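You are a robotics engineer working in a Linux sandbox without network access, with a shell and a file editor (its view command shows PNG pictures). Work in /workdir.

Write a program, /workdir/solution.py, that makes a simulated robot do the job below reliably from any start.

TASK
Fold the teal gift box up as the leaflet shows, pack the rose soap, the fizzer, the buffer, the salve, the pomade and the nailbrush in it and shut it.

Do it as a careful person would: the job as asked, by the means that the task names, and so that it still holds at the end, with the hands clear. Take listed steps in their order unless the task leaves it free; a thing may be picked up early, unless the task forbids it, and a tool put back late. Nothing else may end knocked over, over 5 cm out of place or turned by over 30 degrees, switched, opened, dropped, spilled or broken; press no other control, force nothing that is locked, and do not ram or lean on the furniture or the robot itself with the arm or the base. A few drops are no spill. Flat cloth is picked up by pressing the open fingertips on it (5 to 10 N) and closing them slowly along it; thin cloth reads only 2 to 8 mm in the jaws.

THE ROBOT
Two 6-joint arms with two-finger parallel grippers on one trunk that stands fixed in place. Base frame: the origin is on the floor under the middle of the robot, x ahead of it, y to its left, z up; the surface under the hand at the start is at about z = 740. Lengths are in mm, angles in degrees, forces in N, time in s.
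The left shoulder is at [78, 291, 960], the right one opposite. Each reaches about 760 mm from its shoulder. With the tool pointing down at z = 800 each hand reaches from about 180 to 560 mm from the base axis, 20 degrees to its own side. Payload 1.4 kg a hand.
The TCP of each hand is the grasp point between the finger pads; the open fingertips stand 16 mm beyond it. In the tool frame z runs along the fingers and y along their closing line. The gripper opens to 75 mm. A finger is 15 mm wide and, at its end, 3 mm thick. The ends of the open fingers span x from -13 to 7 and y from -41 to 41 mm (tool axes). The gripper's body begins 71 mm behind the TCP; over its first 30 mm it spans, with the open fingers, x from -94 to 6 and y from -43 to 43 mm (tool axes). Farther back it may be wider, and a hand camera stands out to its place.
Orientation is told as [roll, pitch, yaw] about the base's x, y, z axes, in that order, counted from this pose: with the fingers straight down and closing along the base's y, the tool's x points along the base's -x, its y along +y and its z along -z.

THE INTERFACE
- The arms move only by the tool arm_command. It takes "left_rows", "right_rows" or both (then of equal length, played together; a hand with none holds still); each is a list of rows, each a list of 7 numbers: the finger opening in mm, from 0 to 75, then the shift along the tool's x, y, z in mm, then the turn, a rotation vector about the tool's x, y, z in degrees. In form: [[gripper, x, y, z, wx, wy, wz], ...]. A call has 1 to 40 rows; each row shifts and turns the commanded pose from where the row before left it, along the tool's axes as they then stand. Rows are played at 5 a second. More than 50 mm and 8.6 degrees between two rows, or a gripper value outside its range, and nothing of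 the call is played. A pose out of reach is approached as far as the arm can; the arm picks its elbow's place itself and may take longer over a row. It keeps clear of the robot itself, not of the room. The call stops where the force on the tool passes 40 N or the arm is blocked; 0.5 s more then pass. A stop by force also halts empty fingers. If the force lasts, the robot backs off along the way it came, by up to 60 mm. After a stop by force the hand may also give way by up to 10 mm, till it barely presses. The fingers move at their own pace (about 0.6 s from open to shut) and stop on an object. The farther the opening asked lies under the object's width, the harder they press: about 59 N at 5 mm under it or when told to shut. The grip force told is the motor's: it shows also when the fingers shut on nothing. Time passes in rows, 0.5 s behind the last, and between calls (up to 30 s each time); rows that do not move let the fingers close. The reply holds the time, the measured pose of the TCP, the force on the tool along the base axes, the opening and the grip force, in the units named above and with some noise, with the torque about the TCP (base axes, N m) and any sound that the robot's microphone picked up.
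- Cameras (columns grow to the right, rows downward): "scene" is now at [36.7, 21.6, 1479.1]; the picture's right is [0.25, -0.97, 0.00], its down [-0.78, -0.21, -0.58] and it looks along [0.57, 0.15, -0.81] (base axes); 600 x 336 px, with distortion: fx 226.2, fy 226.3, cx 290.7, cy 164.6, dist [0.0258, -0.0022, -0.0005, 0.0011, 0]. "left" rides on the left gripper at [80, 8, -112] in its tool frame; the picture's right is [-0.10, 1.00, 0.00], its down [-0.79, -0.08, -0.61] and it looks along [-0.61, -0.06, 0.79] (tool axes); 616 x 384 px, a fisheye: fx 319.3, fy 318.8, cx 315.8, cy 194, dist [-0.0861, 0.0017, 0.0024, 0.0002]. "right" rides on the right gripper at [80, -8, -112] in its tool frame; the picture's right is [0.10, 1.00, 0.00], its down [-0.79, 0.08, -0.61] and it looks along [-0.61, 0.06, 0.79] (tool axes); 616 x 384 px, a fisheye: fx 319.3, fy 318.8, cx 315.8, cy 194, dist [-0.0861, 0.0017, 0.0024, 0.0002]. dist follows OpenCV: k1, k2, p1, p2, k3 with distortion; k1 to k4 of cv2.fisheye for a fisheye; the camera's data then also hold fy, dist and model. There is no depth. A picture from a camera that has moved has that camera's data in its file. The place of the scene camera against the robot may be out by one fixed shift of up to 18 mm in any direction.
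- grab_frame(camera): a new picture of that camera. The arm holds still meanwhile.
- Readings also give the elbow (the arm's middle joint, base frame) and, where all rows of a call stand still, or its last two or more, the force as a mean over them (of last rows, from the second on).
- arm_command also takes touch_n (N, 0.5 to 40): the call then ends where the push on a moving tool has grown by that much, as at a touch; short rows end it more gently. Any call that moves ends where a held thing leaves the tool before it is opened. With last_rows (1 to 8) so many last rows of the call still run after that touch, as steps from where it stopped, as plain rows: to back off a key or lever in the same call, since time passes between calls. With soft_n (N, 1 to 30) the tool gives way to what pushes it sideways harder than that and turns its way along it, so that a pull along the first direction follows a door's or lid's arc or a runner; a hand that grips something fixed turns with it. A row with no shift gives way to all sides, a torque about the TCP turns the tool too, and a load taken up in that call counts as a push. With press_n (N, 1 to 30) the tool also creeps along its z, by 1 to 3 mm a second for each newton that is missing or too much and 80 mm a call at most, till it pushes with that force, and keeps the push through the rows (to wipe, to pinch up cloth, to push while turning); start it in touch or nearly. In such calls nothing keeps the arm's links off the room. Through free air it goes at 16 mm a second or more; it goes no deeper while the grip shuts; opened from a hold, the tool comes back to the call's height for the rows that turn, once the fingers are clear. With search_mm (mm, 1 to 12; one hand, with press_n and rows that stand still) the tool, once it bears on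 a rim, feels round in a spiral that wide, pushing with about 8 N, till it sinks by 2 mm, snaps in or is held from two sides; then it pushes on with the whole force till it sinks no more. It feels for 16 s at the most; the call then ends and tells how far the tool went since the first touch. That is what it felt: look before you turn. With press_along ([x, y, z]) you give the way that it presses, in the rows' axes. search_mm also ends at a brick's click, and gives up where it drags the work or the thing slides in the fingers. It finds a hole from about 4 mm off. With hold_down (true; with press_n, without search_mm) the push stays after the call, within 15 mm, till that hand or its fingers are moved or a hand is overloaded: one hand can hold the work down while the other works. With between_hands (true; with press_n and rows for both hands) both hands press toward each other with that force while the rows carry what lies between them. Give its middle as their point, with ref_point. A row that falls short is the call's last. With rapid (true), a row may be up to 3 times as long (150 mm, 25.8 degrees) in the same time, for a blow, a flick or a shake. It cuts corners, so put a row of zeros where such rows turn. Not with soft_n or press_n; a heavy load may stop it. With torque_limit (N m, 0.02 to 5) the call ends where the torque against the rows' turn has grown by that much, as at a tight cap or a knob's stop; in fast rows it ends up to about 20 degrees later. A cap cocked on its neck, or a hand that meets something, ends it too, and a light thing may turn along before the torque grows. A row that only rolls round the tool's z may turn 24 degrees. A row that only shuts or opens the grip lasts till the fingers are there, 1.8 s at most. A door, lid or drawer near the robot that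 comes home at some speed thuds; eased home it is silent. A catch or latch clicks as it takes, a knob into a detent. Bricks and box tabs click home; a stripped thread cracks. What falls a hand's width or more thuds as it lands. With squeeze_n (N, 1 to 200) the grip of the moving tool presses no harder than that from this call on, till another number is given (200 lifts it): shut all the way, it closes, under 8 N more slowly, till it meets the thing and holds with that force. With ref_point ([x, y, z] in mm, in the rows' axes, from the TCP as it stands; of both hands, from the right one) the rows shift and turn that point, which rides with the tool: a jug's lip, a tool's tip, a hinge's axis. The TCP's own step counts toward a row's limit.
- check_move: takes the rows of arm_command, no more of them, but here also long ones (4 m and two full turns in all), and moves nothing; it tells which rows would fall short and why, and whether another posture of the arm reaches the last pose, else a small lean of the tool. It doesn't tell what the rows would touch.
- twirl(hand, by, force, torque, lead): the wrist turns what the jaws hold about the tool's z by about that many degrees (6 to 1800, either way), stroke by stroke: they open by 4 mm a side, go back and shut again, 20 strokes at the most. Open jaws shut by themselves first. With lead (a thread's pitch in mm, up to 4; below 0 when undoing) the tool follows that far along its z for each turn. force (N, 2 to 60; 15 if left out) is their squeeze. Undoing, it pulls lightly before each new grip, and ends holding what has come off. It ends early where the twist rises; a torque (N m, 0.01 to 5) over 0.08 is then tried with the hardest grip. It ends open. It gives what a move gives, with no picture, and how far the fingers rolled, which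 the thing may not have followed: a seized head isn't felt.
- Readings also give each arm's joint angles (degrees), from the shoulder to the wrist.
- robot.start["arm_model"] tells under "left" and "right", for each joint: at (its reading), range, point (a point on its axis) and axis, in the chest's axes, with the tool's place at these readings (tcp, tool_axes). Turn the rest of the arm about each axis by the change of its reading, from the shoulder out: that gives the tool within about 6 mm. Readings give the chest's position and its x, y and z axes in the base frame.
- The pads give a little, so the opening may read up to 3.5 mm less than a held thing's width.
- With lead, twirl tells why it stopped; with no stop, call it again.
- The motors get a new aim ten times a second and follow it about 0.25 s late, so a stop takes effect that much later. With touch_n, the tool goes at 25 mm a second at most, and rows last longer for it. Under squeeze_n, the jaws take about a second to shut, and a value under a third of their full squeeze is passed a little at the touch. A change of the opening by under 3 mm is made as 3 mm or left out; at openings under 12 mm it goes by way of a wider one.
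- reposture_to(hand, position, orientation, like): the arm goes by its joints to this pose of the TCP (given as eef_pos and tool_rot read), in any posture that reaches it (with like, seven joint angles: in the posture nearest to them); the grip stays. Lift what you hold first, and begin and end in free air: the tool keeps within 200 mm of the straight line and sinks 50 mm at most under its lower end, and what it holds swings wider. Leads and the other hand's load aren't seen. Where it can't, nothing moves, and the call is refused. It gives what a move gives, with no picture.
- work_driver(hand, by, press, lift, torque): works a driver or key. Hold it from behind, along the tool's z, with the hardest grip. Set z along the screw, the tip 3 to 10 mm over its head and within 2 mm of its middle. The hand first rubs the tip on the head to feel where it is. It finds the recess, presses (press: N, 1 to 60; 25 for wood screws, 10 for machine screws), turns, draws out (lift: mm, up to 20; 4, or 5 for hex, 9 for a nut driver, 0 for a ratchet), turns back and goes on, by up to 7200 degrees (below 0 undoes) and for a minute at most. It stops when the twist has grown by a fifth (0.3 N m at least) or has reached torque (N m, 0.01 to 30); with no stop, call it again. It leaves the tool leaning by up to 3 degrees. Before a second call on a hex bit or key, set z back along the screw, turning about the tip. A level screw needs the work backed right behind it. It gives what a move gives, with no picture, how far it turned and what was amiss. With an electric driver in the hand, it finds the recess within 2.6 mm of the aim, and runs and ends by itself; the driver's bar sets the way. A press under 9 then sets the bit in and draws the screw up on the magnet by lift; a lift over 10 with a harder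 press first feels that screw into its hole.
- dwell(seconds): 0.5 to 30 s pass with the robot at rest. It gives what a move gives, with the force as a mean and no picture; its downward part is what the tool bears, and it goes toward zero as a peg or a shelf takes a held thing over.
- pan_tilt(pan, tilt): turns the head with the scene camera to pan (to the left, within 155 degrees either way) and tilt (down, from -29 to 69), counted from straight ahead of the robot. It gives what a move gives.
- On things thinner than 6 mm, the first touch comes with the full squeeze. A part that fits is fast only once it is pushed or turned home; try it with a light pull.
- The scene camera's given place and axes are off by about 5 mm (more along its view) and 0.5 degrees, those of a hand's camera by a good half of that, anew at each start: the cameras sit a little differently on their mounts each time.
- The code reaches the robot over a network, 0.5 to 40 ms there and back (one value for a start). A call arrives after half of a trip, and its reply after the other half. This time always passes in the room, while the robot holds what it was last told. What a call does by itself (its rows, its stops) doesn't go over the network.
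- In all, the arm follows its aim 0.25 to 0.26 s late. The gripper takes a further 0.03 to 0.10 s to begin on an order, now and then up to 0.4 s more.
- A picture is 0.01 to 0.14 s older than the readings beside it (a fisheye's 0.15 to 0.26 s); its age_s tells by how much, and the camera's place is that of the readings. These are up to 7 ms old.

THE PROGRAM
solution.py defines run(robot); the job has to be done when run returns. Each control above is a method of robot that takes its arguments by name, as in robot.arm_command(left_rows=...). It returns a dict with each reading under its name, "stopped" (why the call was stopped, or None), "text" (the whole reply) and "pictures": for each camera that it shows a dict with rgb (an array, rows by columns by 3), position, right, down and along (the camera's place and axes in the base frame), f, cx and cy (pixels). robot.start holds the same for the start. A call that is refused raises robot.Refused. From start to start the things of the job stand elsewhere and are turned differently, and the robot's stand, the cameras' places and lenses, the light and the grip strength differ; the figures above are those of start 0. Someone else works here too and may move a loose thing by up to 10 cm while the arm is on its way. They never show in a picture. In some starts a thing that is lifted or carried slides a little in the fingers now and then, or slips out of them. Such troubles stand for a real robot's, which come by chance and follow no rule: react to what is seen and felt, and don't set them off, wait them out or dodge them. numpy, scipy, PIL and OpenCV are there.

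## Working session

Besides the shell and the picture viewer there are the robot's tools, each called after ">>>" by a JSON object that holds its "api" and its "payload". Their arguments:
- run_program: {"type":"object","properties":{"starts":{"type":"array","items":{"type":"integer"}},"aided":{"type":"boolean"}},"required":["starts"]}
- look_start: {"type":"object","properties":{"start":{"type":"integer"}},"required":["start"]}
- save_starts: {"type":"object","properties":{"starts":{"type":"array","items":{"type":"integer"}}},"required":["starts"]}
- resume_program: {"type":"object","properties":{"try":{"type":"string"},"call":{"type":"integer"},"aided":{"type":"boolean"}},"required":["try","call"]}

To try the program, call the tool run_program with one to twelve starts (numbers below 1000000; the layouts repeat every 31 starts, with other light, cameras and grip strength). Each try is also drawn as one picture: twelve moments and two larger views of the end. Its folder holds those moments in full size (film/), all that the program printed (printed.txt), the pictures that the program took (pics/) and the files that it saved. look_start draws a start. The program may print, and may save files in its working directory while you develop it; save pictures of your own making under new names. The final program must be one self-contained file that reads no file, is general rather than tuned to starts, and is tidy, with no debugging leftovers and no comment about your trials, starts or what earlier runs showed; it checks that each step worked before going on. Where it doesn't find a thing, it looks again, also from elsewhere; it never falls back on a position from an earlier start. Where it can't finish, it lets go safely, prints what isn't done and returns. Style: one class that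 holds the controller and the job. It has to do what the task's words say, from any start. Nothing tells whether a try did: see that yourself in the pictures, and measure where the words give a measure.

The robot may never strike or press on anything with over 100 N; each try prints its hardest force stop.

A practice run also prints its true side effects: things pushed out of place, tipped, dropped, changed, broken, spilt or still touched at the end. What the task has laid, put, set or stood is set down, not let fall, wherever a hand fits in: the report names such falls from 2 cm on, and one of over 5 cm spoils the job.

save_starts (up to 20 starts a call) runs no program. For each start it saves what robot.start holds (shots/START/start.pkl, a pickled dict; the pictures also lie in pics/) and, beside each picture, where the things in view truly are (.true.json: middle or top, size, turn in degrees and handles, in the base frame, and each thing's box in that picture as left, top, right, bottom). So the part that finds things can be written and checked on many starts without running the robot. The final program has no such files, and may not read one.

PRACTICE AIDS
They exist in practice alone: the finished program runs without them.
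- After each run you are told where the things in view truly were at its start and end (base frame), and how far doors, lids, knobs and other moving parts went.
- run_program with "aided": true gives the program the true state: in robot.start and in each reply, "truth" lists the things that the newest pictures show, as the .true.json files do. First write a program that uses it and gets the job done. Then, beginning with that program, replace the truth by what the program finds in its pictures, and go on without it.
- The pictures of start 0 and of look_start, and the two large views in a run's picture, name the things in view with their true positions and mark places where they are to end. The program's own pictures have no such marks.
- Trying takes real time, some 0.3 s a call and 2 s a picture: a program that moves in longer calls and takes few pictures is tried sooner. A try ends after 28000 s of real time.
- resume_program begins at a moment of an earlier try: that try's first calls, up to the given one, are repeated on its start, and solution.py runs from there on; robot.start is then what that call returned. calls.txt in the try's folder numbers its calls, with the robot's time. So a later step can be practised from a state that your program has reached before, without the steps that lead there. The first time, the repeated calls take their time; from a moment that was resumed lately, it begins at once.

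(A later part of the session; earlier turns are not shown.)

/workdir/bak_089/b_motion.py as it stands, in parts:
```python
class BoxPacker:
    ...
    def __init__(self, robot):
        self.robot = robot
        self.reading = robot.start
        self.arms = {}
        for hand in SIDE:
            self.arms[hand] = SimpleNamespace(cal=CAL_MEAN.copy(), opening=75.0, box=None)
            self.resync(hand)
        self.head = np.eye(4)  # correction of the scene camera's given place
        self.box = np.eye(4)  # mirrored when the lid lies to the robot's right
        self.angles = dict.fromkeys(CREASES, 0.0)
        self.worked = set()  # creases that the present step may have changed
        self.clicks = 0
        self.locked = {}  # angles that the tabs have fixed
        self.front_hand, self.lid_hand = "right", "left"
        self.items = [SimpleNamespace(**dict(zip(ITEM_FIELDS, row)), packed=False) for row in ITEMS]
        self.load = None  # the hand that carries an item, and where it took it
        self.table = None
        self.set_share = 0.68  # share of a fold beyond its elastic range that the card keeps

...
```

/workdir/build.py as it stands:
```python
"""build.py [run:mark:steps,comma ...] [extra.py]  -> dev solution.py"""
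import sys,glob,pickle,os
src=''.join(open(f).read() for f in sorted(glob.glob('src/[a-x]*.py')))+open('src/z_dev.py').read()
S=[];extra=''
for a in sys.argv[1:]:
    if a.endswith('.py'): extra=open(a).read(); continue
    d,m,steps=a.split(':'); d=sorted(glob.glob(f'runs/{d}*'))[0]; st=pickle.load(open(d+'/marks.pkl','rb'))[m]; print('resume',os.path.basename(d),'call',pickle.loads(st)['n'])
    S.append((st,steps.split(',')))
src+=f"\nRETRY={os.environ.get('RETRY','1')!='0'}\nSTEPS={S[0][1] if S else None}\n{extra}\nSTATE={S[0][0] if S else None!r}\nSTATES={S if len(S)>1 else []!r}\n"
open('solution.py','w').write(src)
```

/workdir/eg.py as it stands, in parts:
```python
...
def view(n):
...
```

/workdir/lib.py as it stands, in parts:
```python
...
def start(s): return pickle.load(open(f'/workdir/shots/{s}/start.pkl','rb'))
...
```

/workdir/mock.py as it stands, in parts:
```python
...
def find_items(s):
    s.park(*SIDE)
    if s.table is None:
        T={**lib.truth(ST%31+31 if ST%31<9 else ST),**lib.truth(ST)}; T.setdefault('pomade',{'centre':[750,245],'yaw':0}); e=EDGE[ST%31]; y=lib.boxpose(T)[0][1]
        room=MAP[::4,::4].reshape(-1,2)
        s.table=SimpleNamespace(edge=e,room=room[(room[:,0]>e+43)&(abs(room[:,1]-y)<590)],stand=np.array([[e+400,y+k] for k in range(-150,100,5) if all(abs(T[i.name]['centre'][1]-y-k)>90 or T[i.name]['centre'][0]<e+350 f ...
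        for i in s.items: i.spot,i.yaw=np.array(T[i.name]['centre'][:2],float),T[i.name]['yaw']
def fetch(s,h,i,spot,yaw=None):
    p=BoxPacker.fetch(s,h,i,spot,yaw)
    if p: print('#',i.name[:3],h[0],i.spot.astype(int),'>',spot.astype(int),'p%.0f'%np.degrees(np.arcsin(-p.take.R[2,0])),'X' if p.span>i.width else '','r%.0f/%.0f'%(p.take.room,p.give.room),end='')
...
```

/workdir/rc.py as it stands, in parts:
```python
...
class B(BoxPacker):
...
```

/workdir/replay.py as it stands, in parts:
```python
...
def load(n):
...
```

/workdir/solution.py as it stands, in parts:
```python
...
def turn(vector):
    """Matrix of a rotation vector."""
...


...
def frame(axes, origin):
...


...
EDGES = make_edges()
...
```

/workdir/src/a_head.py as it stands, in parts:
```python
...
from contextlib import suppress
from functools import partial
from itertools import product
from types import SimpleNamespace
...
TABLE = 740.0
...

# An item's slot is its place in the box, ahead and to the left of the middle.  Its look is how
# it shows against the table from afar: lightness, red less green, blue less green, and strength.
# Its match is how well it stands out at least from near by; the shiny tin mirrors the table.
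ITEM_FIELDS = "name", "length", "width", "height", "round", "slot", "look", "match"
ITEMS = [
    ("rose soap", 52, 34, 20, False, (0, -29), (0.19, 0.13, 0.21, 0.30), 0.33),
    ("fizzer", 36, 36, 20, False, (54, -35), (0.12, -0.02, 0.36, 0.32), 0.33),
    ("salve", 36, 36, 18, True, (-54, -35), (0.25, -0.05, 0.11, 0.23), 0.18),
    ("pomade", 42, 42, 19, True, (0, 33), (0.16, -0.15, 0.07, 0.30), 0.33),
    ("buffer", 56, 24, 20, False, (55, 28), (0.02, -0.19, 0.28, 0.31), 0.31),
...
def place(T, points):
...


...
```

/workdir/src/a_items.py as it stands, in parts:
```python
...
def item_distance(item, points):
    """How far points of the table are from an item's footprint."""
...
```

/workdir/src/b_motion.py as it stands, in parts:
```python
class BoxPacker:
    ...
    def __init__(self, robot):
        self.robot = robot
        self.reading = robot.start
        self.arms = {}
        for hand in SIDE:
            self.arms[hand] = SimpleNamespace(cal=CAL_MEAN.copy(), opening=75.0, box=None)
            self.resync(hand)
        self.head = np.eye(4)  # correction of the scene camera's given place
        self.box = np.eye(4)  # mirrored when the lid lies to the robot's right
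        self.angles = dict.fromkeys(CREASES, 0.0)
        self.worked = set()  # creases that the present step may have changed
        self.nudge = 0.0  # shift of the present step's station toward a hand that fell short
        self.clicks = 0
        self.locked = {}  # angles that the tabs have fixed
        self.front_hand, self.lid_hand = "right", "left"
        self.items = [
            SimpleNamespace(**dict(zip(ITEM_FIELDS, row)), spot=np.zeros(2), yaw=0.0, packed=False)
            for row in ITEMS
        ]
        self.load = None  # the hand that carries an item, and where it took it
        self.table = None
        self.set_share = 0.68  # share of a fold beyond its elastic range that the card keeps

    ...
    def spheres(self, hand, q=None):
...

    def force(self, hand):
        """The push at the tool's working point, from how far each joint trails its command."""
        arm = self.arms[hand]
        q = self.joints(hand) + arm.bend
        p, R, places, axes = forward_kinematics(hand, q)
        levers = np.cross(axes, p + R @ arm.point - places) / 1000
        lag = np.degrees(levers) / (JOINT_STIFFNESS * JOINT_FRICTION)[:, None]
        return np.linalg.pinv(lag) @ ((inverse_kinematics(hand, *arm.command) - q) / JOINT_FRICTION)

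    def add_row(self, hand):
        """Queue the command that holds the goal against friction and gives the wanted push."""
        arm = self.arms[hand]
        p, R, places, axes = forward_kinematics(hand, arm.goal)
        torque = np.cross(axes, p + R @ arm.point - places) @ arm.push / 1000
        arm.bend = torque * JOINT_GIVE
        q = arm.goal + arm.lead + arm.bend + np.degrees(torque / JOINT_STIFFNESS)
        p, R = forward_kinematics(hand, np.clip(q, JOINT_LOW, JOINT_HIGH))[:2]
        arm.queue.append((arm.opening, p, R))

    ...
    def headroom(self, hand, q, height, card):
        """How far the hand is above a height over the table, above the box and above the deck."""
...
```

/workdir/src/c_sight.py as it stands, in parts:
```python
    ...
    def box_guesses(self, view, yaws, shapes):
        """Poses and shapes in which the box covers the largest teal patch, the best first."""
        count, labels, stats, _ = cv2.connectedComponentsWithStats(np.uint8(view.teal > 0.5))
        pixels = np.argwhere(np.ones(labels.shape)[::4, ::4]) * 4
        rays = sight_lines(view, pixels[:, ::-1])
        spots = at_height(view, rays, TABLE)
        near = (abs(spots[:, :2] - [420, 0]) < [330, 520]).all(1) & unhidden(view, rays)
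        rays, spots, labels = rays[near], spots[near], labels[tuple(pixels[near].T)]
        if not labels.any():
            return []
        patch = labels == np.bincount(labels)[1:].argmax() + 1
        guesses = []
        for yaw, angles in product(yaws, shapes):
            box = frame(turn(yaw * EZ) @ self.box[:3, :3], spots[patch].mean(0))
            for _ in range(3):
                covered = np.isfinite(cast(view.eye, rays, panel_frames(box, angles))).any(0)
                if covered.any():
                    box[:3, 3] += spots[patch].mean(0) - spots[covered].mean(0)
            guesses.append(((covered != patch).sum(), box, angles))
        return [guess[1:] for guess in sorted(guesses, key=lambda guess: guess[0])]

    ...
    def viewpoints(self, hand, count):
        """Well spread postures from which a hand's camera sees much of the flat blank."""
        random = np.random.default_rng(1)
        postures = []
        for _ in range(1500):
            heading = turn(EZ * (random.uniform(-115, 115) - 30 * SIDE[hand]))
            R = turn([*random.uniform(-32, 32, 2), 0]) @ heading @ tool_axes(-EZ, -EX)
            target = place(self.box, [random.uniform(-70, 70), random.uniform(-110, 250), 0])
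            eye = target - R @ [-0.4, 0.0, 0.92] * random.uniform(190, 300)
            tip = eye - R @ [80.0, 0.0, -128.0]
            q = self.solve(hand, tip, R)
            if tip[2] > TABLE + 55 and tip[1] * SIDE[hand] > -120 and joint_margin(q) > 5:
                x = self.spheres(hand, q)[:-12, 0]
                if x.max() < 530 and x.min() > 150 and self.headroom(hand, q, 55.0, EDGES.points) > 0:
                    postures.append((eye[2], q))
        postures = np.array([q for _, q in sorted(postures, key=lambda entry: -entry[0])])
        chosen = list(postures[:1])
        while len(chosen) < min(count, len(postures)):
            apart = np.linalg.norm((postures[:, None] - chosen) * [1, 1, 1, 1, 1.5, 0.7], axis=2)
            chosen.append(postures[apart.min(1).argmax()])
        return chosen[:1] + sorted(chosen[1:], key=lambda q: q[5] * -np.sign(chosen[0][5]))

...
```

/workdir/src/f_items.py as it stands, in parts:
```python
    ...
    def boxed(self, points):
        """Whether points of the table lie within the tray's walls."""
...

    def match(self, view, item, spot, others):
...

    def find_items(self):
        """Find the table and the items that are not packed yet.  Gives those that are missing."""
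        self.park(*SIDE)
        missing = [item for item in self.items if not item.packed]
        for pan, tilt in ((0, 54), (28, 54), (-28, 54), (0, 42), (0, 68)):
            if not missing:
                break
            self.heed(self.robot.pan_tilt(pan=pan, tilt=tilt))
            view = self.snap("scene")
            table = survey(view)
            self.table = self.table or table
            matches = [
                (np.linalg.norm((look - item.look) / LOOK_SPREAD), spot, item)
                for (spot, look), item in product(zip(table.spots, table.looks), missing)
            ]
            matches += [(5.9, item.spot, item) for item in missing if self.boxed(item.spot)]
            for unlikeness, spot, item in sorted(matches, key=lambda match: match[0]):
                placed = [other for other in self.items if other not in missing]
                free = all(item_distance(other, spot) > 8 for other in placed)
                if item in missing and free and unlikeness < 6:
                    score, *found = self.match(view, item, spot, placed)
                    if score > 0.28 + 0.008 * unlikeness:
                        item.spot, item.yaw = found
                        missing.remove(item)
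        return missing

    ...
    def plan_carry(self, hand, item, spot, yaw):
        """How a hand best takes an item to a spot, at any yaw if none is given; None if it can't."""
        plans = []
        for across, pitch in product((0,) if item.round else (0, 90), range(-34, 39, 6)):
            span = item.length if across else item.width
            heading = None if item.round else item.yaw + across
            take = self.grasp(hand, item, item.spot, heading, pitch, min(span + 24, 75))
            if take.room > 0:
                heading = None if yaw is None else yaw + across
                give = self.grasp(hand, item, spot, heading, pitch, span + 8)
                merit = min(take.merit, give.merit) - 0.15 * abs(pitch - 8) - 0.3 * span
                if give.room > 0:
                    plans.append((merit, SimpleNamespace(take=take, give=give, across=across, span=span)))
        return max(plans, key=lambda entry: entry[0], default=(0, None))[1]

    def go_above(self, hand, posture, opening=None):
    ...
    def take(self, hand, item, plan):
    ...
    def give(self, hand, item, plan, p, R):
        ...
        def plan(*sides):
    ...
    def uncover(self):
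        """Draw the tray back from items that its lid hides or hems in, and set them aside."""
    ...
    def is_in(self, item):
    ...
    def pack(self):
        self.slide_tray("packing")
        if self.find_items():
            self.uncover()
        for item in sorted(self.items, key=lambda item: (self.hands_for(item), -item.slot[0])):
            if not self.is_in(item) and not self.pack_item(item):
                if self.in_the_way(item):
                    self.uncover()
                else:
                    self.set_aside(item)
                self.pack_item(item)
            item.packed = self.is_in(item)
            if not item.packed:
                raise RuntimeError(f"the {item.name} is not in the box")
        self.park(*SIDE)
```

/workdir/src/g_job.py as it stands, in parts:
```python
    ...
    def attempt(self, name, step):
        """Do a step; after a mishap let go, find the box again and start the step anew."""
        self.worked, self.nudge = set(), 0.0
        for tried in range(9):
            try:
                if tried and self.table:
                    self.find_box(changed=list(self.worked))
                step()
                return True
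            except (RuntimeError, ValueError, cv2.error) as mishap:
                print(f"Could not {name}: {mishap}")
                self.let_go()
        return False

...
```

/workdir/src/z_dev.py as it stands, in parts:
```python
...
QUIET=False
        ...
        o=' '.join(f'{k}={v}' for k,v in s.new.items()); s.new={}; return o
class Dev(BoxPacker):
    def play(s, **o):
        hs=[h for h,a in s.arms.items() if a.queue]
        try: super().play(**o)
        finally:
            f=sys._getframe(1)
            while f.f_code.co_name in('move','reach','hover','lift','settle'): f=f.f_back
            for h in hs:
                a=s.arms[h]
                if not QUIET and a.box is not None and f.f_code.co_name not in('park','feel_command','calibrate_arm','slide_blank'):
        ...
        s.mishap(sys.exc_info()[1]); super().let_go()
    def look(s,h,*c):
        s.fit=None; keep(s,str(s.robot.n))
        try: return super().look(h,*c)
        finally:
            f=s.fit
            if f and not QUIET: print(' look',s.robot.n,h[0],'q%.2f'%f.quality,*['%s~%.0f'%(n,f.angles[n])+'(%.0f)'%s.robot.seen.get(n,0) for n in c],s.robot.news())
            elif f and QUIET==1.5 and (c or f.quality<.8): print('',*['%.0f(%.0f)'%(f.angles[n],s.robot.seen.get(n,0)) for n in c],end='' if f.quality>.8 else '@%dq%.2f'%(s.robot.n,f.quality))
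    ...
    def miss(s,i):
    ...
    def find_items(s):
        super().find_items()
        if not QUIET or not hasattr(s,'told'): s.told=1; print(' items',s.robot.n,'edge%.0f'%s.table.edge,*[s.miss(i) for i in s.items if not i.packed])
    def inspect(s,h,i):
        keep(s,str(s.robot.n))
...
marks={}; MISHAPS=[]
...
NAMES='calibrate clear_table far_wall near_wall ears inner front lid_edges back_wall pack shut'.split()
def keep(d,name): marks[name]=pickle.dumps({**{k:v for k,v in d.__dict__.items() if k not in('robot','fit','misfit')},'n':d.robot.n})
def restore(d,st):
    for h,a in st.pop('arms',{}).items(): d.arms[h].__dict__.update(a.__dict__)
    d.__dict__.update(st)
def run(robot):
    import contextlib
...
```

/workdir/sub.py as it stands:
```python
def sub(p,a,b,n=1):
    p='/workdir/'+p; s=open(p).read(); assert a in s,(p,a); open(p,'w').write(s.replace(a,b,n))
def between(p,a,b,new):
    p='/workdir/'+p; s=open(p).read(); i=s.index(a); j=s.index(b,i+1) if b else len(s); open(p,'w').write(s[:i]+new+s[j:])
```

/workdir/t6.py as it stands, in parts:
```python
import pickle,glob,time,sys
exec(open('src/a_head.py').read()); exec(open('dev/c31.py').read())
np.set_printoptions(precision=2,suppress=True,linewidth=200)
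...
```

```bash
cd /workdir && cat > ed.py <<'E'
from sub import *
p='src/f_items.py'
sub(p,'''        missing = [item for item in self.items if not item.packed]
''','''        missing = [item for item in self.items if not item.packed]
        for item in self.items:
            item.spot = place(self.box, item.seat)[:2] if item.packed else item.spot
        floor = place(self.box, list(product((-52, 0, 52), (-32, 32), [0])))[:, :2]
''')
sub(p,'''            matches += [(5.9, item.spot, item) for item in missing if self.boxed(item.spot)]
            for unlikeness, spot, item in sorted(matches, key=lambda match: match[0]):
                placed = [other for other in self.items if other not in missing]
                free = all(item_distance(other, spot) > 8 for other in placed)
                if item in missing and free and unlikeness < 6:
''','''            if self.locked:
                matches += product([6.0], floor, missing)  # colours cannot be told in the tray
            for unlikeness, spot, item in sorted(matches, key=lambda match: match[0]):
                placed = [other for other in self.items if other not in missing]
                free = all(item_distance(other, spot) > 8 for other in placed)
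                if item in missing and free and unlikeness <= 6:
''')
sub(p,'''            item.packed = self.is_in(item)
            if not item.packed:
                raise RuntimeError(f"the {item.name} is not in the box")
''','''            if not self.is_in(item):
                raise RuntimeError(f"the {item.name} is not in the box")
            item.packed, item.seat = True, place(np.linalg.inv(self.box), [*item.spot, TABLE])
''')
sub('src/b_motion.py','''        self.items = [
            SimpleNamespace(**dict(zip(ITEM_FIELDS, row)), spot=np.zeros(2), yaw=0.0, packed=False)
            for row in ITEMS
        ]
''','''        self.items = [Item(*row) for row in ITEMS]
''')
p='src/a_head.py'
between(p,"# An item's slot is","ITEMS = [",'''
@dataclass(eq=False)
class Item:
    name: str
    length: float
    width: float
    height: float
    round: bool
    slot: tuple  # its place in the box, ahead and to the left of the middle
    look: tuple  # against the table from afar: lightness, red less green, blue less green, strength
    match: float  # how well it stands out at least from near by; the shiny tin mirrors the table
    spot: np.ndarray = None
    yaw: float = 0.0
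    packed: bool = False
    seat: np.ndarray = None  # where it lies in the box frame once it is packed


''')
sub(p,"from functools import partial\n","from dataclasses import dataclass\nfrom functools import partial\n")
sub('src/z_dev.py',"    d.__dict__.update(st)\n","""    if 'items' in st:
        for i,o in zip(d.items,st.pop('items')):
            i.__dict__.update({k:v for k,v in vars(o).items() if k in('spot','yaw','packed','seat')})
            if i.packed and i.seat is None: i.seat=place(np.linalg.inv(st['box']),[*i.spot,TABLE])
    d.__dict__.update(st)
""")
sub('src/z_dev.py',"'n':d.robot.n})","'n':d.robot.n,'items':[SimpleNamespace(**vars(i)) for i in d.items]})")
sub('src/z_dev.py',"""        super().find_items()
        if not QUIET or not hasattr(s,'told'): s.told=1; print(' items',s.robot.n,'edge%.0f'%s.table.edge,*[s.miss(i) for i in s.items if not i.packed])
""","""        keep(s,str(s.robot.n)); m=super().find_items()
        print(' items',s.robot.n,'edge%.0f'%s.table.edge,*[s.miss(i) if i not in m else i.name+' MISSING' for i in s.items if not i.packed])
        return m
""")
sub('mock.py',"T[i.name]['yaw']\n","T[i.name]['yaw']\n    return []\n")
E
PYTHONPATH=. python3 ed.py; sed -n 30,62p src/a_head.py; python3 build.py; (N=30 python3 mock.py 2 > /tmp/m2 & N=30 python3 mock.py 28; wait; cat /tmp/m2) | cut -c1-220; python3 rc.py 072_start31 none | tail -5
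```

```text
JOINT_FRICTION = np.array([0.28, 0.72, 0.55, 0.42, 0.40, 0.45])  # lag it causes
JOINT_STIFFNESS = np.array([80.0, 80.0, 80.0, 10.0, 10.0, 10.0])  # N m / rad
JOINT_GIVE = np.array([0.02, 0.02, 0.03, 0.55, 0.6, 0.6])  # degrees / N m, unseen by the motors
# Arm calibration: joint offsets, base shift, base tilt, sag, camera turn, camera shift.
CAL_MEAN = np.r_[np.zeros(9), 0.0, -1.3, 0.06, 0.05, 0.4, 0.7, np.zeros(6)]
CAL_SPREAD = np.r_[[3.5] * 6, 25, 15, 15, 0.7, 0.7, 0.05, 0.1, 0.3, 0.5, [0.4] * 3, [4.0] * 3]


@dataclass(eq=False)
class Item:
    name: str
    length: float
    width: float
    height: float
    round: bool
    slot: tuple  # its place in the box, ahead and to the left of the middle
    look: tuple  # against the table from afar: lightness, red less green, blue less green, strength
    match: float  # how well it stands out at least from near by; the shiny tin mirrors the table
    spot: np.ndarray = None
    yaw: float = 0.0
    packed: bool = False
    seat: np.ndarray = None  # where it lies in the box frame once it is packed


ITEMS = [
    ("rose soap", 52, 34, 20, False, (0, -29), (0.19, 0.13, 0.21, 0.30), 0.33),
    ("fizzer", 36, 36, 20, False, (54, -35), (0.12, -0.02, 0.36, 0.32), 0.33),
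    ("salve", 36, 36, 18, True, (-54, -35), (0.25, -0.05, 0.11, 0.23), 0.18),
    ("pomade", 42, 42, 19, True, (0, 33), (0.16, -0.15, 0.07, 0.30), 0.33),
    ("buffer", 56, 24, 20, False, (55, 28), (0.02, -0.19, 0.28, 0.31), 0.31),
    ("nailbrush", 60, 28, 13, False, (-55, 27), (-0.34, 0.03, -0.06, 0.17), 0.33),
]
LOOK_SPREAD = np.array([0.08, 0.025, 0.03, 0.04])
== clear_table 32 z-4 p8 g0/42 f0# pom l [449 242] > [530 280] p8  r20/20 z-4
 z-4 p8 g0/36 f0# sal r [ 478 -344] > [ 510 -390] p8  r20/20 z-4
 z-4 p26 g0/34 f0# ros r [ 609 -392] > [ 400 -380] p26  r20/20 z-4
 z-4 p26 g0/56 f0# buf l [633 307] > [440 290] p26 X r20/20 z-4
 p8 g0/24 f0# buf l [440 290] > [457  28] p8  r20/14 . 535 go_above l at 55 -31 73 e -0 0 -0 F -0 -0 0 g0/0 f0 
 p2 g0/42 f0# pom l [530 280] > [402  33] p2  r20/16 . 552 go_above l at -0 -34 73 e -0 0 -0 F -0 -0 0 g0/0 f0 
 p8 g0/28 f0# nai l [456 390] > [347  27] p8  r20/10 . 569 go_above l at -55 -30 73 e -0 0 -0 F 0 -0 -0 g0/0 f0 
 p20 g0/36 f0# fiz r [ 469 -455] > [456 -35] p20  r20/11 . 588 go_above r at 59 115 73 e -0 -0 -0 F 0 -0 -0 g0/0 f0 
 p8 g0/34 f0# ros r [ 400 -380] > [402 -29] p8  r20/14 . 605 go_above r at -0 32 73 e -0 -0 -0 F 0 -0 -0 g0/0 f0 
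 p8 g0/36 f0# sal r [ 510 -390] > [348 -35] p8  r20/4 . 622 go_above r at -54 38 73 e -0 -0 -0 F 0 -0 0 g0/0 f0 
FAILED 660 TypeError("look() got an unexpected keyword argument 'least'") [('attempt', 2045), ('shut', 1707), ('bring_lid_over', 1642)]
c124 {left table: 20} [pry:1282, pinch:1260]
c125 {left table: 21, left q: ([ 25.,  47.,  76.,  54.,  91., 115.])} [pinch:1267, fold:1319 far wall]
c159 {left box: (-4, 36, far wall)} [slide_blank:1175, fold_side_wall:1331 near wall]
c161 {left box: (-2, 30, far wall)} [lift:909, slide_blank:1180]
c224 {left box: (-1, 33, near wall)} [slide_blank:1175, fold_ears:1368]
c310 {left box: (-4, 18, rim)} [roll_in:1428, fold_front:1498]
c319 {hands: 19} [lock_tabs:1462, fold_front:1499]
c322 {hands: 10, left box: (-5, 24, rim)} [lock_tabs:1471, fold_front:1499]
c323 {hands: 10} [lock_tabs:1472, fold_front:1499]
c324 {hands: 11, left box: (2, 24, rim)} [lock_tabs:1474, fold_front:1499]
c326 {hands: 12} [lock_tabs:1472, fold_front:1499]
c327 {hands: 12, left box: (2, 24, rim)} [lock_tabs:1474, fold_front:1499]
c328 {hands: 9} [lock_tabs:1478, fold_front:1499]
c361 {right table: 19} [pry:1282, pinch:1260]
c363 {right table: 18} [pinch:1267, fold:1319 near wing]
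c411 {right table: 19} [pry:1282, pinch:1260]
c412 {right table: 20} [pinch:1267, fold:1319 far wing]
c453 {right table: 22} [pry:1282, pinch:1260]
c481 {left box: (-2, 21, rim)} [raise_back_wall:1580, attempt:2045 back_wall]
c482 {right box: (0, 17, flap)} [raise_back_wall:1582, attempt:2045 back_wall]
c483 {left box: (-2, 29, inner wall)} [raise_back_wall:1584, attempt:2045 back_wall]
calls 632 time 1229 warnings 21
== clear_table 34 z-4 p-22 g0/28 f0# nai l [330 322] > [470 370] p-22  r19/20 z-4
 z-4 p14 g0/42 f0# pom l [540 148] > [400 370] p14  r20/20 z-4
 z-4 p14 g0/24 f0# buf l [571 340] > [330 410] p14  r20/16 z-4
 z-4 p38 g0/36 f0# sal r [ 697 -213] > [ 330 -360] p38  r14/12 z-4
 p8 g0/24 f0# buf l [330 410] > [430  28] p8  r17/14 . 504 go_above l at 40 111 73 e -0 -0 -0 F -0 0 0 g0/0 f0 
 p2 g0/42 f0# pom l [400 370] > [375  33] p2  r20/16 . 521 go_above l at -0 34 73 e -0 -0 -0 F -0 0 0 g0/0 f0 
 p8 g0/28 f0# nai l [470 370] > [320  27] p8  r17/10 . 538 go_above l at -55 30 73 e -0 0 -0 F -0 0 0 g0/0 f0 
 p8 g0/36 f0# fiz r [ 527 -429] > [429 -35] p8  r19/4 . 557 go_above r at 54 -38 73 e -0 0 -0 F -0 -0 0 g0/0 f0 
 p8 g0/34 f0# ros r [ 428 -426] > [375 -29] p8  r20/14 . 574 go_above r at -0 -32 73 e -0 0 -0 F -0 -0 0 g0/0 f0 
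 p8 g0/36 f0# sal r [ 330 -360] > [321 -35] p8  r15/4 . 591 go_above r at -54 -38 73 e -0 0 -0 F -0 -0 0 g0/0 f0 
FAILED 629 TypeError("look() got an unexpected keyword argument 'least'") [('attempt', 2045), ('shut', 1707), ('bring_lid_over', 1642)]
c113 {right q: ([ 26.,  46.,  77.,  57.,  89., 116.])} [fold:1311 far wall, fold_side_wall:1332 far wall]
c266 {right table: 21} [pry:1282, pinch:1260]
c290 {right box: (-4, 19, rim)} [roll_in:1428, fold_front:1498]
c300 {hands: 10} [lock_tabs:1467, fold_front:1499]
c302 {hands: 14, right box: (-5, 25, front wall)} [lock_tabs:1471, fold_front:1499]
c303 {hands: 14} [lock_tabs:1472, fold_front:1499]
c304 {hands: 15, right box: (2, 25, front wall)} [lock_tabs:1474, fold_front:1499]
c306 {hands: 16} [lock_tabs:1472, fold_front:1499]
c307 {hands: 16, right box: (2, 25, front wall)} [lock_tabs:1474, fold_front:1499]
c308 {hands: 13} [lock_tabs:1478, fold_front:1499]
c382 {left table: 19} [pry:1282, pinch:1260]
c383 {left table: 20} [pinch:1267, fold:1319 far wing]
c452 {right box: (-2, 20, rim)} [raise_back_wall:1580, attempt:2045 back_wall]
c453 {left box: (0, 16, flap)} [raise_back_wall:1582, attempt:2045 back_wall]
c454 {right box: (-2, 28, inner wall)} [raise_back_wall:1584, attempt:2045 back_wall]
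calls 603 time 1186 warnings 15
left True [3.2 2.7 2.7 1.3 3.3 1.4 1.9 3.4 4.3 2.5 3.7 1.6] [ 0.5  0.   0.4 -3.4  1.3 -0.1 -7.9 -7.6  2.8  0.  -1.1  0.   0.2  0.4  0.7 -0.1 -0.2 -0.2  2.4  1.2  3.4]
right True [ 5.7  2.1  1.7  2.4  2.1  4.7  2.1  5.7  2.2  1.4 17.   4.2] [ -0.3   0.4   0.   -3.5  -0.9   2.4 -13.9  -8.4   3.   -0.1  -1.4   0.1   0.1   0.4   0.7  -0.2   0.    0.1  -0.8  -2.7  -4.8]
```

```bash
cd /workdir && cat > ed.py <<'E'
from sub import *
p='src/a_head.py'
between(p,"\n@dataclass","ITEMS = [",'''# An item's slot is its place in the box, ahead and to the left of the middle.  Its look is how
# it shows against the table from afar: lightness, red less green, blue less green, and strength.
# Its match is how well it stands out at least from near by; the shiny tin mirrors the table.
ITEM_FIELDS = "name", "length", "width", "height", "round", "slot", "look", "match"
''')
sub(p,"from dataclasses import dataclass\n","")
sub(p,"(0.02, -0.19, 0.28, 0.31), 0.31)","(0.02, -0.19, 0.28, 0.31), 0.30)")
sub('src/b_motion.py','''        self.items = [Item(*row) for row in ITEMS]
''','''        self.items = [SimpleNamespace(**dict(zip(ITEM_FIELDS, row)), packed=False) for row in ITEMS]
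''')
sub('src/f_items.py','''            item.spot = place(self.box, item.seat)[:2] if item.packed else item.spot
''','''            if item.packed:
                item.spot = place(self.box, item.seat)[:2]
''')
p='src/z_dev.py'
sub(p,"i.packed and i.seat is None","i.packed and not hasattr(i,'seat')")
sub(p,"def look(s,h,*c):","def look(s,h,*c,**k):")
sub(p,"super().look(h,*c)","super().look(h,*c,**k)")
sub('mock.py',"def look(s,h,*c):","def look(s,h,*c,**k):")
E
PYTHONPATH=. python3 ed.py; python3 build.py; N=0 python3 mock.py 11 | tail -3 | cut -c1-200; python3 - <<'E'
import pickle
M=pickle.load(open('/workdir/runs/089_start53/marks.pkl','rb')); print([k for k in M if k.isdigit() and 990<int(k)<1020])
E
python3 build.py 089_start53:1000:pack+
```

```text
 p8 g0/34 f0# ros r [ 379 -350] > [375 -29] p8  r20/14 . 572 go_above r at -0 -32 73 e -0 0 -0 F -0 -0 0 g0/0 f0 
 p8 g0/36 f0# sal r [ 450 -280] > [321 -35] p8  r20/4 . 589 go_above r at -54 -38 73 e -0 0 -0 F -0 -0 0 g0/0 f0 
calls 617 time 1210 warnings 18
['997', '1000', '1008', '1015', '1018']
resume 089_start53 call 1000
```

>>> {"api": "resume_program", "payload": {"try": "089_start53", "call": 1000, "aided": true}}

```text
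start 53: the program ran to its end; ended at 2480 s after 321 calls; force stops 0; side effects: none; picture: runs/090_start53/film.png
truly, at the start (base frame, mm): teal gift box middle [485.0, -43.0, 741.0], turned 24.0 degrees; rose soap middle [529.0, -315.0, 750.0], turned -180.0 degrees; teal gift box inside top [484.0, -41.0, 743.0], turned 24.0 degrees; fizzer middle [374.0, -251.0, 750.0], turned -115.0 degrees; buffer middle [338.0, 372.0, 750.0], turned 32.0 degrees; salve middle [656.0, -262.0, 749.0], turned 178.0 degrees; pomade middle [517.0, 337.0, 749.0], turned -15.0 degrees; nailbrush middle [629.0, 409.0, 750.0], turned 33.0 degrees; teal gift box left side middle [374.0, -93.0, 741.0], turned to 0.0 degrees (shut 90.0, open 0.0); teal gift box left back ear middle [331.0, 4.0, 741.0], turned to 0.0 degrees (shut 90.0, open 0.0); teal gift box left front ear middle [419.0, -191.0, 741.0], turned to -0.0 degrees (shut 90.0, open 0.0); teal gift box back wall middle [441.0, 54.0, 741.0], turned to -0.0 degrees (shut 90.0, open 0.0); teal gift box front wall middle [528.0, -140.0, 741.0], turned to -0.0 degrees (shut 90.0, open 0.0); teal gift box left lid wing middle [297.0, 103.0, 741.0], turned to 0.0 degrees (shut 90.0, open 0.0); teal gift box wall top middle [540.0, -165.0, 741.0], turned to -0.0 degrees (shut 90.0, open 0.0); teal gift box inner wall middle [551.0, -190.0, 741.0], turned to -0.0 degrees (shut 90.0, open 0.0)
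truly, at the end (base frame, mm): teal gift box middle [389.0, -80.0, 741.0], turned 1.0 degrees; buffer middle [442.0, -43.0, 753.0], turned -91.0 degrees; pomade middle [386.0, -51.0, 752.0], turned -104.0 degrees; nailbrush middle [331.0, -54.0, 753.0], turned -90.0 degrees; teal gift box left front ear middle [323.0, -160.0, 766.0], turned to 89.6 degrees (shut 90.0, open 0.0); teal gift box wall top middle [390.0, -159.0, 791.0], turned to 87.6 degrees (shut 90.0, open 0.0); teal gift box front wall middle [390.0, -162.0, 766.0], turned to 89.4 degrees (shut 90.0, open 0.0); teal gift box inner wall middle [390.0, -155.0, 767.0], turned to 91.6 degrees (shut 90.0, open 0.0); teal gift box lid flap middle [390.0, -150.0, 769.0], turned to 86.7 degrees (shut 90.0, open 0.0)
truly, parts that move: teal gift box left side turns from 90 (shut) to 0 (open) degrees: 0 at the start, 0 to 134.3 on the way, 89.2 at the end; teal gift box left back ear turns from 90 (shut) to 0 (open) degrees: 0 at the start, -0.4 to 172 on the way, 89.5 at the end; teal gift box left front ear turns from 90 (shut) to 0 (open) degrees: -0 at the start, -0.5 to 144.5 on the way, 89.6 at the end; teal gift box back wall turns from 90 (shut) to 0 (open) degrees: -0 at the start, -3.2 to 90.6 on the way, 87.5 at the end; teal gift box front wall turns from 90 (shut) to 0 (open) degrees: -0 at the start, -1.3 to 92.9 on the way, 89.4 at the end; teal gift box left lid wing turns from 90 (shut) to 0 (open) degrees: 0 at the start, 0 to 164.5 on the way, 93.2 at the end; teal gift box wall top turns from 90 (shut) to 0 (open) degrees: -0 at the start, -0.5 to 89.3 on the way, 87.6 at the end; teal gift box inner wall turns from 90 (shut) to 0 (open) degrees: -0 at the start, -0.1 to 124.2 on the way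, 91.6 at the end
DONE 1047 check_hold: the nailbrush is not hel
```

```bash
cd /workdir; grep -v '^ \. ' runs/090_start53/trace.txt | grep -v '^$' | sed 's/ \. [0-9]* [a-z_]* [lr] at.*//' | cut -c1-170 | head -40; grep -E 'take_tray|leave_tray' runs/090_start53/trace.txt | cut -c1-140 | head -20
```

```text
== pack 1000 items 1016 edge280 ros-6-0/4 fiz-3+1/-1 sal-2+0 nailbrush MISSING
 look 1019 r q0.97 
 look 1025 r q1.00 
 items 1032 edge280 ros-7-0/4 fiz-3+1/-1 sal-2+0 nai-3-2/0
 [1035 l 0.78 nai+1-2/0]
 z-1
L
 p8 g0/28 f2Could not pack: the nailbrush is not held
 MISHAP 1047 the nailbrush is not held [('fetch', 1872), ('take', 2142), ('take', 1835), ('check_hold', 1839)]
 F401,-105/0
 look 1062 r q0.97 
 look 1067 r q1.00 
 items 1086 edge280 ros-5+2/4 fiz-2+2/-1 sal-1+1 nailbrush MISSING
 look 1089 r q0.95 
 look 1094 r q1.00 
 items 1101 edge280 ros-5+1/4 fiz-3+2/-1 sal-1+1 nai-0-2/-3
 [1104 l 0.80 nai+4-1/1]
 z-1
 p8 g28/28 f10
 z+1
 [1127 l 0.80 nai+3-1/0]
 items 1131 edge280 ros-5+1/4 fiz-3+2/-1 sal-1+1 nai-2-3/0
 look 1134 r q0.95 
 look 1139 r q1.00 
 [1146 l 0.81 nai+3-2/0]
 z-1
 p8 g28/28 f11
 look 1159 l q0.96 
 z+2
 [1168 l 0.75 nai+1+1/-2]
 [1173 r 0.73 fiz-1+4/-1]
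 z-2
 p8 g36/36 f12
 look 1188 r q0.91 
 z+2
 [1198 r 0.78 fiz+0-1/-1]
 [1201 r 0.71 ros-1+1/0]
 z-2
 p8 g34/34 f12
 look 1214 r q0.98 
 . 1017 take_tray r at 1 -79 84 e 1 -1 -1 F -0 1 -1 g33/32 f0 box=377,-3,y0,t0 flap=53 near wing=94 far wing=90 rim=82 inner wall=97 front w
 . 1020 take_tray r at 0 -80 32 e 0 -2 -1 F -1 1 -3 g33/32 f0 
 . 1021 take_tray r at -1 -79 32 e -1 -1 -1 F -0 1 -1 g33/32 f0 near back ear=92
 . 1023 take_tray r at -0 -78 30 e -0 -0 -3 F 0 -1 -1 g9/0 f26 box=400,-104,y1,t0
 . 1026 leave_tray r at -2 -77 30 e -0 -0 -2 F 0 -1 1 g9/0 f25 
 . 1028 leave_tray r at -2 -79 88 e -0 -2 -1 F 1 -1 3 g30/30 f0 
 F401,-105/0 . 1060 take_tray r at 4 -76 88 e 4 2 3 F -0 1 -2 g33/32 f0 
 . 1063 take_tray r at -0 -80 34 e -0 -2 1 F -1 1 -4 g33/32 f0 
 . 1065 take_tray r at -0 -82 32 e -0 -4 -1 F -1 1 -2 g9/0 f27 box=376,-5,y0,t0
 . 1068 leave_tray r at -2 -77 33 e -1 -2 0 F -1 1 -1 g9/0 f27 box=375,-3,y0,t0
 . 1070 leave_tray r at -2 -75 88 e -1 -1 -1 F 0 0 4 g30/30 f0 
 . 1087 take_tray r at -0 -78 86 e -0 0 1 F -0 0 0 g33/32 f0 
 . 1090 take_tray r at -2 -79 33 e -2 -1 0 F -1 1 -3 g33/32 f0 
 . 1092 take_tray r at -1 -78 32 e -1 -0 -1 F 0 -1 -1 g9/0 f32 box=399,-104,y1,t0
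 . 1095 leave_tray r at -2 -78 31 e -1 0 -1 F 0 -1 1 g9/0 f33 
 . 1097 leave_tray r at -0 -79 89 e 1 -1 0 F 1 -0 2 g30/30 f0 
 . 1132 take_tray r at 2 -77 86 e 2 1 1 F -0 1 -1 g33/32 f0 
 . 1135 take_tray r at -1 -79 33 e -1 -1 -0 F -1 1 -2 g33/32 f0 
 . 1137 take_tray r at -1 -82 31 e -1 -4 -2 F -1 0 -1 g9/0 f29 box=376,-5,y0,t0
 . 1140 leave_tray r at -2 -76 32 e -1 -2 -1 F -0 0 0 g9/0 f28 box=375,-3,y0,t0
```

View /workdir/runs/090_start53/film.png

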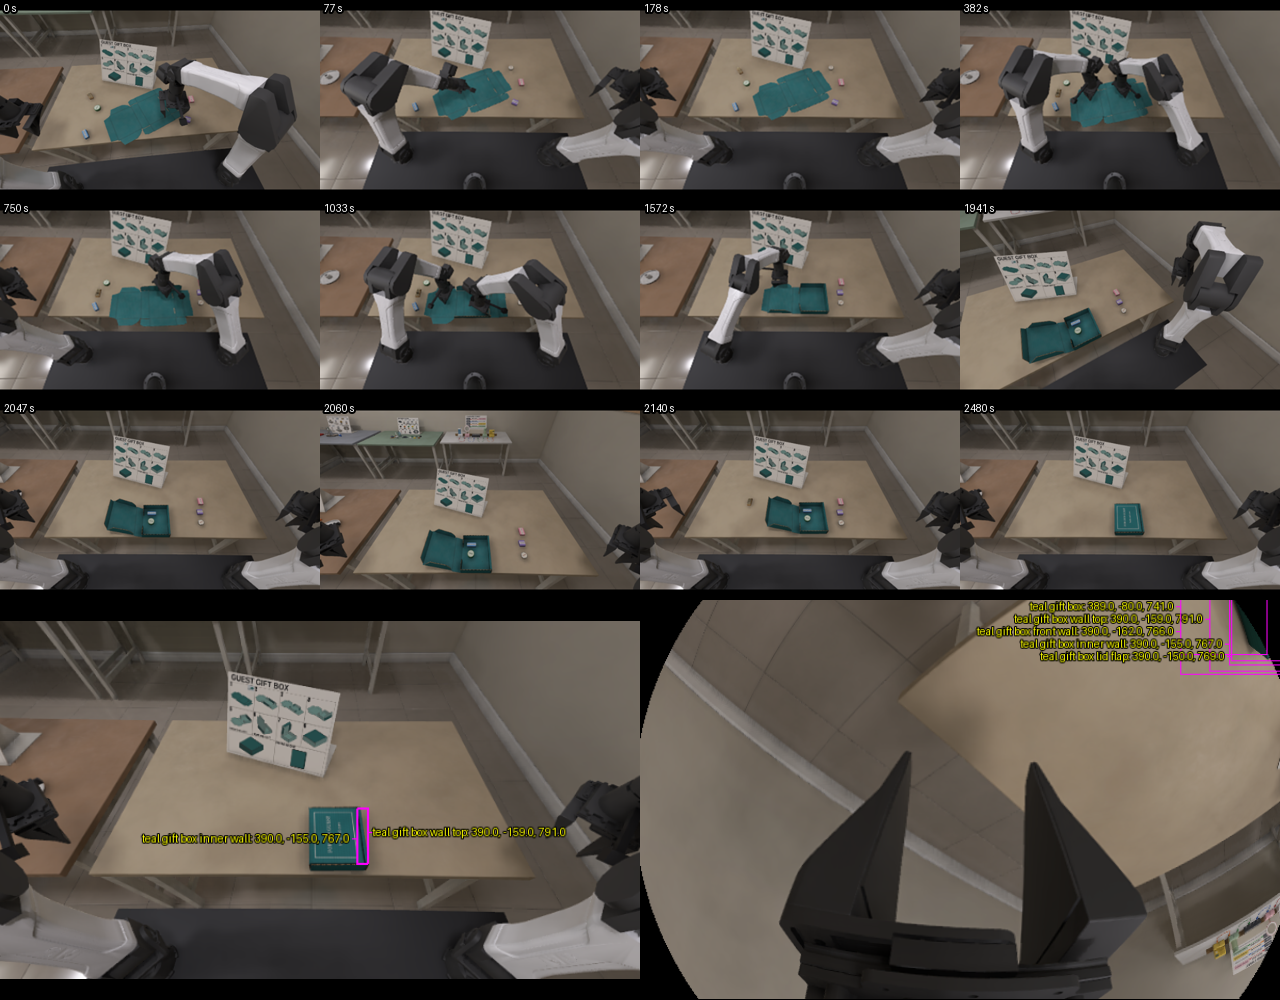

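```bash
cd /workdir
cat > final.sh <<'E'
#!/bin/bash
cd /workdir && cat src/[a-x]*.py > solution.py && python3 -m py_compile solution.py && awk 'length>100{print FILENAME": "FNR": "$0}' solution.py; wc -l solution.py
E
chmod +x final.sh; awk 'length>100{print FILENAME": "FNR": "$0}' src/[a-x]*.py; python3 -m pyflakes --version 2>&1 | head -1; python3 -m black --version 2>&1 | head -1; ls src
```

```text
src/b_motion.py: 137:         """Take in a reply.  A stop by force can come at any time; it resets both hands' commands."""
src/c_sight.py: 151:                 if x.max() < 530 and x.min() > 150 and self.headroom(hand, q, 55.0, EDGES.points) > 0:
src/d_fold.py: 61:                     box = frame(turn(twist * t) @ start[:3, :3], (start + (goal - start) * t)[:3, 3])
src/f_items.py: 90:         """How a hand best takes an item to a spot, at any yaw if none is given; None if it can't."""
src/f_items.py: 101:                     plans.append((merit, SimpleNamespace(take=take, give=give, across=across, span=span)))
src/f_items.py: 214:         merit = np.minimum(free - item.length / 2, 32) - 0.05 * abs(spots[:, 1]) + 0.01 * spots[:, 0]
python3.13: No module named pyflakes
python3.13: No module named black
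a_head.py
a_items.py
b_motion.py
c_sight.py
d_fold.py
e_tray.py
f_items.py
g_job.py
z_dev.py
```

```bash
cd /workdir && cat > ed.py <<'E'
from sub import *
sub('src/b_motion.py','"""Take in a reply.  A stop by force can come at any time; it resets both hands\' commands."""','"""Take in a reply.  A stop by force can come with any; it resets both hands\' commands."""')
sub('src/c_sight.py','''                x = self.spheres(hand, q)[:-12, 0]
                if x.max() < 530 and x.min() > 150 and self.headroom(hand, q, 55.0, EDGES.points) > 0:
''','''                x, room = self.spheres(hand, q)[:-12, 0], self.headroom(hand, q, 55.0, EDGES.points)
                if x.max() < 530 and x.min() > 150 and room > 0:
''')
sub('src/d_fold.py','''                    box = frame(turn(twist * t) @ start[:3, :3], (start + (goal - start) * t)[:3, 3])
''','''                    middle = start[:3, 3] * (1 - t) + goal[:3, 3] * t
                    box = frame(turn(twist * t) @ start[:3, :3], middle)
''')
p='src/f_items.py'
sub(p,'"""How a hand best takes an item to a spot, at any yaw if none is given; None if it can\'t."""','"""How a hand best takes an item to a spot, if it can; at any yaw if none is given."""')
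sub(p,'''                merit = min(take.merit, give.merit) - 0.15 * abs(pitch - 8) - 0.3 * span
                if give.room > 0:
                    plans.append((merit, SimpleNamespace(take=take, give=give, across=across, span=span)))
        return max(plans, key=lambda entry: entry[0], default=(0, None))[1]
''','''                plan = SimpleNamespace(take=take, give=give, across=across, span=span)
                plan.merit = min(take.merit, give.merit) - 0.15 * abs(pitch - 8) - 0.3 * span
                if give.room > 0:
                    plans.append(plan)
        return max(plans, key=lambda plan: plan.merit, default=None)
''')
sub(p,'''np.minimum(free - item.length / 2, 32) - 0.05 * abs(spots[:, 1]) + 0.01 * spots[:, 0]''','''np.minimum(free - item.length / 2, 32) + abs(spots) @ [0.01, -0.05]''')
sub('src/g_job.py','except (RuntimeError, ValueError, cv2.error) as mishap:','except Exception as mishap:  # whatever went wrong, the hands must come clear')
s=open('src/b_motion.py').read(); a=s.index('    def force(self'); b=s.index('    def add_row(')
force=s[a:b]; open('src/b_motion.py','w').write(s[:a]+s[b:])
sub('src/z_dev.py','class Dev(BoxPacker):\n','class Dev(BoxPacker):\n'+force)
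E
PYTHONPATH=. python3 ed.py; ./final.sh; python3 - <<'E'
import ast,re
s=open('/workdir/solution.py').read(); t=ast.parse(s)
names=[n.name for n in ast.walk(t) if isinstance(n,ast.FunctionDef)]+[x.id for n in t.body if isinstance(n,ast.Assign) for tg in n.targets for x in ast.walk(tg) if isinstance(x,ast.Name)]
print('unused',[n for n in names if len(re.findall(r'\b'+n+r'\b',s))<2])
for f in ast.walk(t):
    if isinstance(f,ast.FunctionDef):
        st={x.id for x in ast.walk(f) if isinstance(x,ast.Name) and isinstance(x.ctx,ast.Store)}|{a.arg for a in f.args.args}; ld={x.id for x in ast.walk(f) if isinstance(x,ast.Name) and isinstance(x.ctx,ast.Load)}
        if st-ld-{'_','self'}: print(f.name,st-ld-{'_','self'})
print('force(' in s)
E
python3 build.py; (N=0 python3 mock.py 4 | tail -1 & N=0 python3 mock.py 10 | tail -1; wait;  N=0 python3 mock.py 17 | tail -1 & N=0 python3 mock.py 20 | tail -1; wait; N=0 python3 mock.py 23 | tail -1 & N=0 python3 mock.py 24 | tail -1; wait; N=0 python3 mock.py 26 | tail -1 & N=0 python3 mock.py 30 | tail -1; wait)
```

```text
2058 solution.py
unused ['__init__']
box_guesses {'count', 'stats'}
False
calls 584 time 1163 warnings 18
calls 601 time 1183 warnings 18
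calls 602 time 1194 warnings 20
calls 642 time 1250 warnings 18
calls 601 time 1182 warnings 18
calls 601 time 1201 warnings 19
calls 617 time 1200 warnings 18
calls 617 time 1206 warnings 19
```

```bash
cd /workdir && cat > ed.py <<'E'
from sub import *
sub('src/c_sight.py','count, labels, stats, _ = cv2.connectedComponentsWithStats(np.uint8(view.teal > 0.5))','labels = cv2.connectedComponents(np.uint8(view.teal > 0.5))[1]')
E
PYTHONPATH=. python3 ed.py; python3 build.py; python3 rc.py 072_start31 none | tail -2 | cut -c1-80
```

```text
left True [3.2 2.7 2.7 1.3 3.3 1.4 1.9 3.4 4.3 2.5 3.7 1.6] [ 0.5  0.   0.4 -3.4
right True [ 5.7  2.1  1.7  2.4  2.1  4.7  2.1  5.7  2.2  1.4 17.   4.2] [ -0.3 
```

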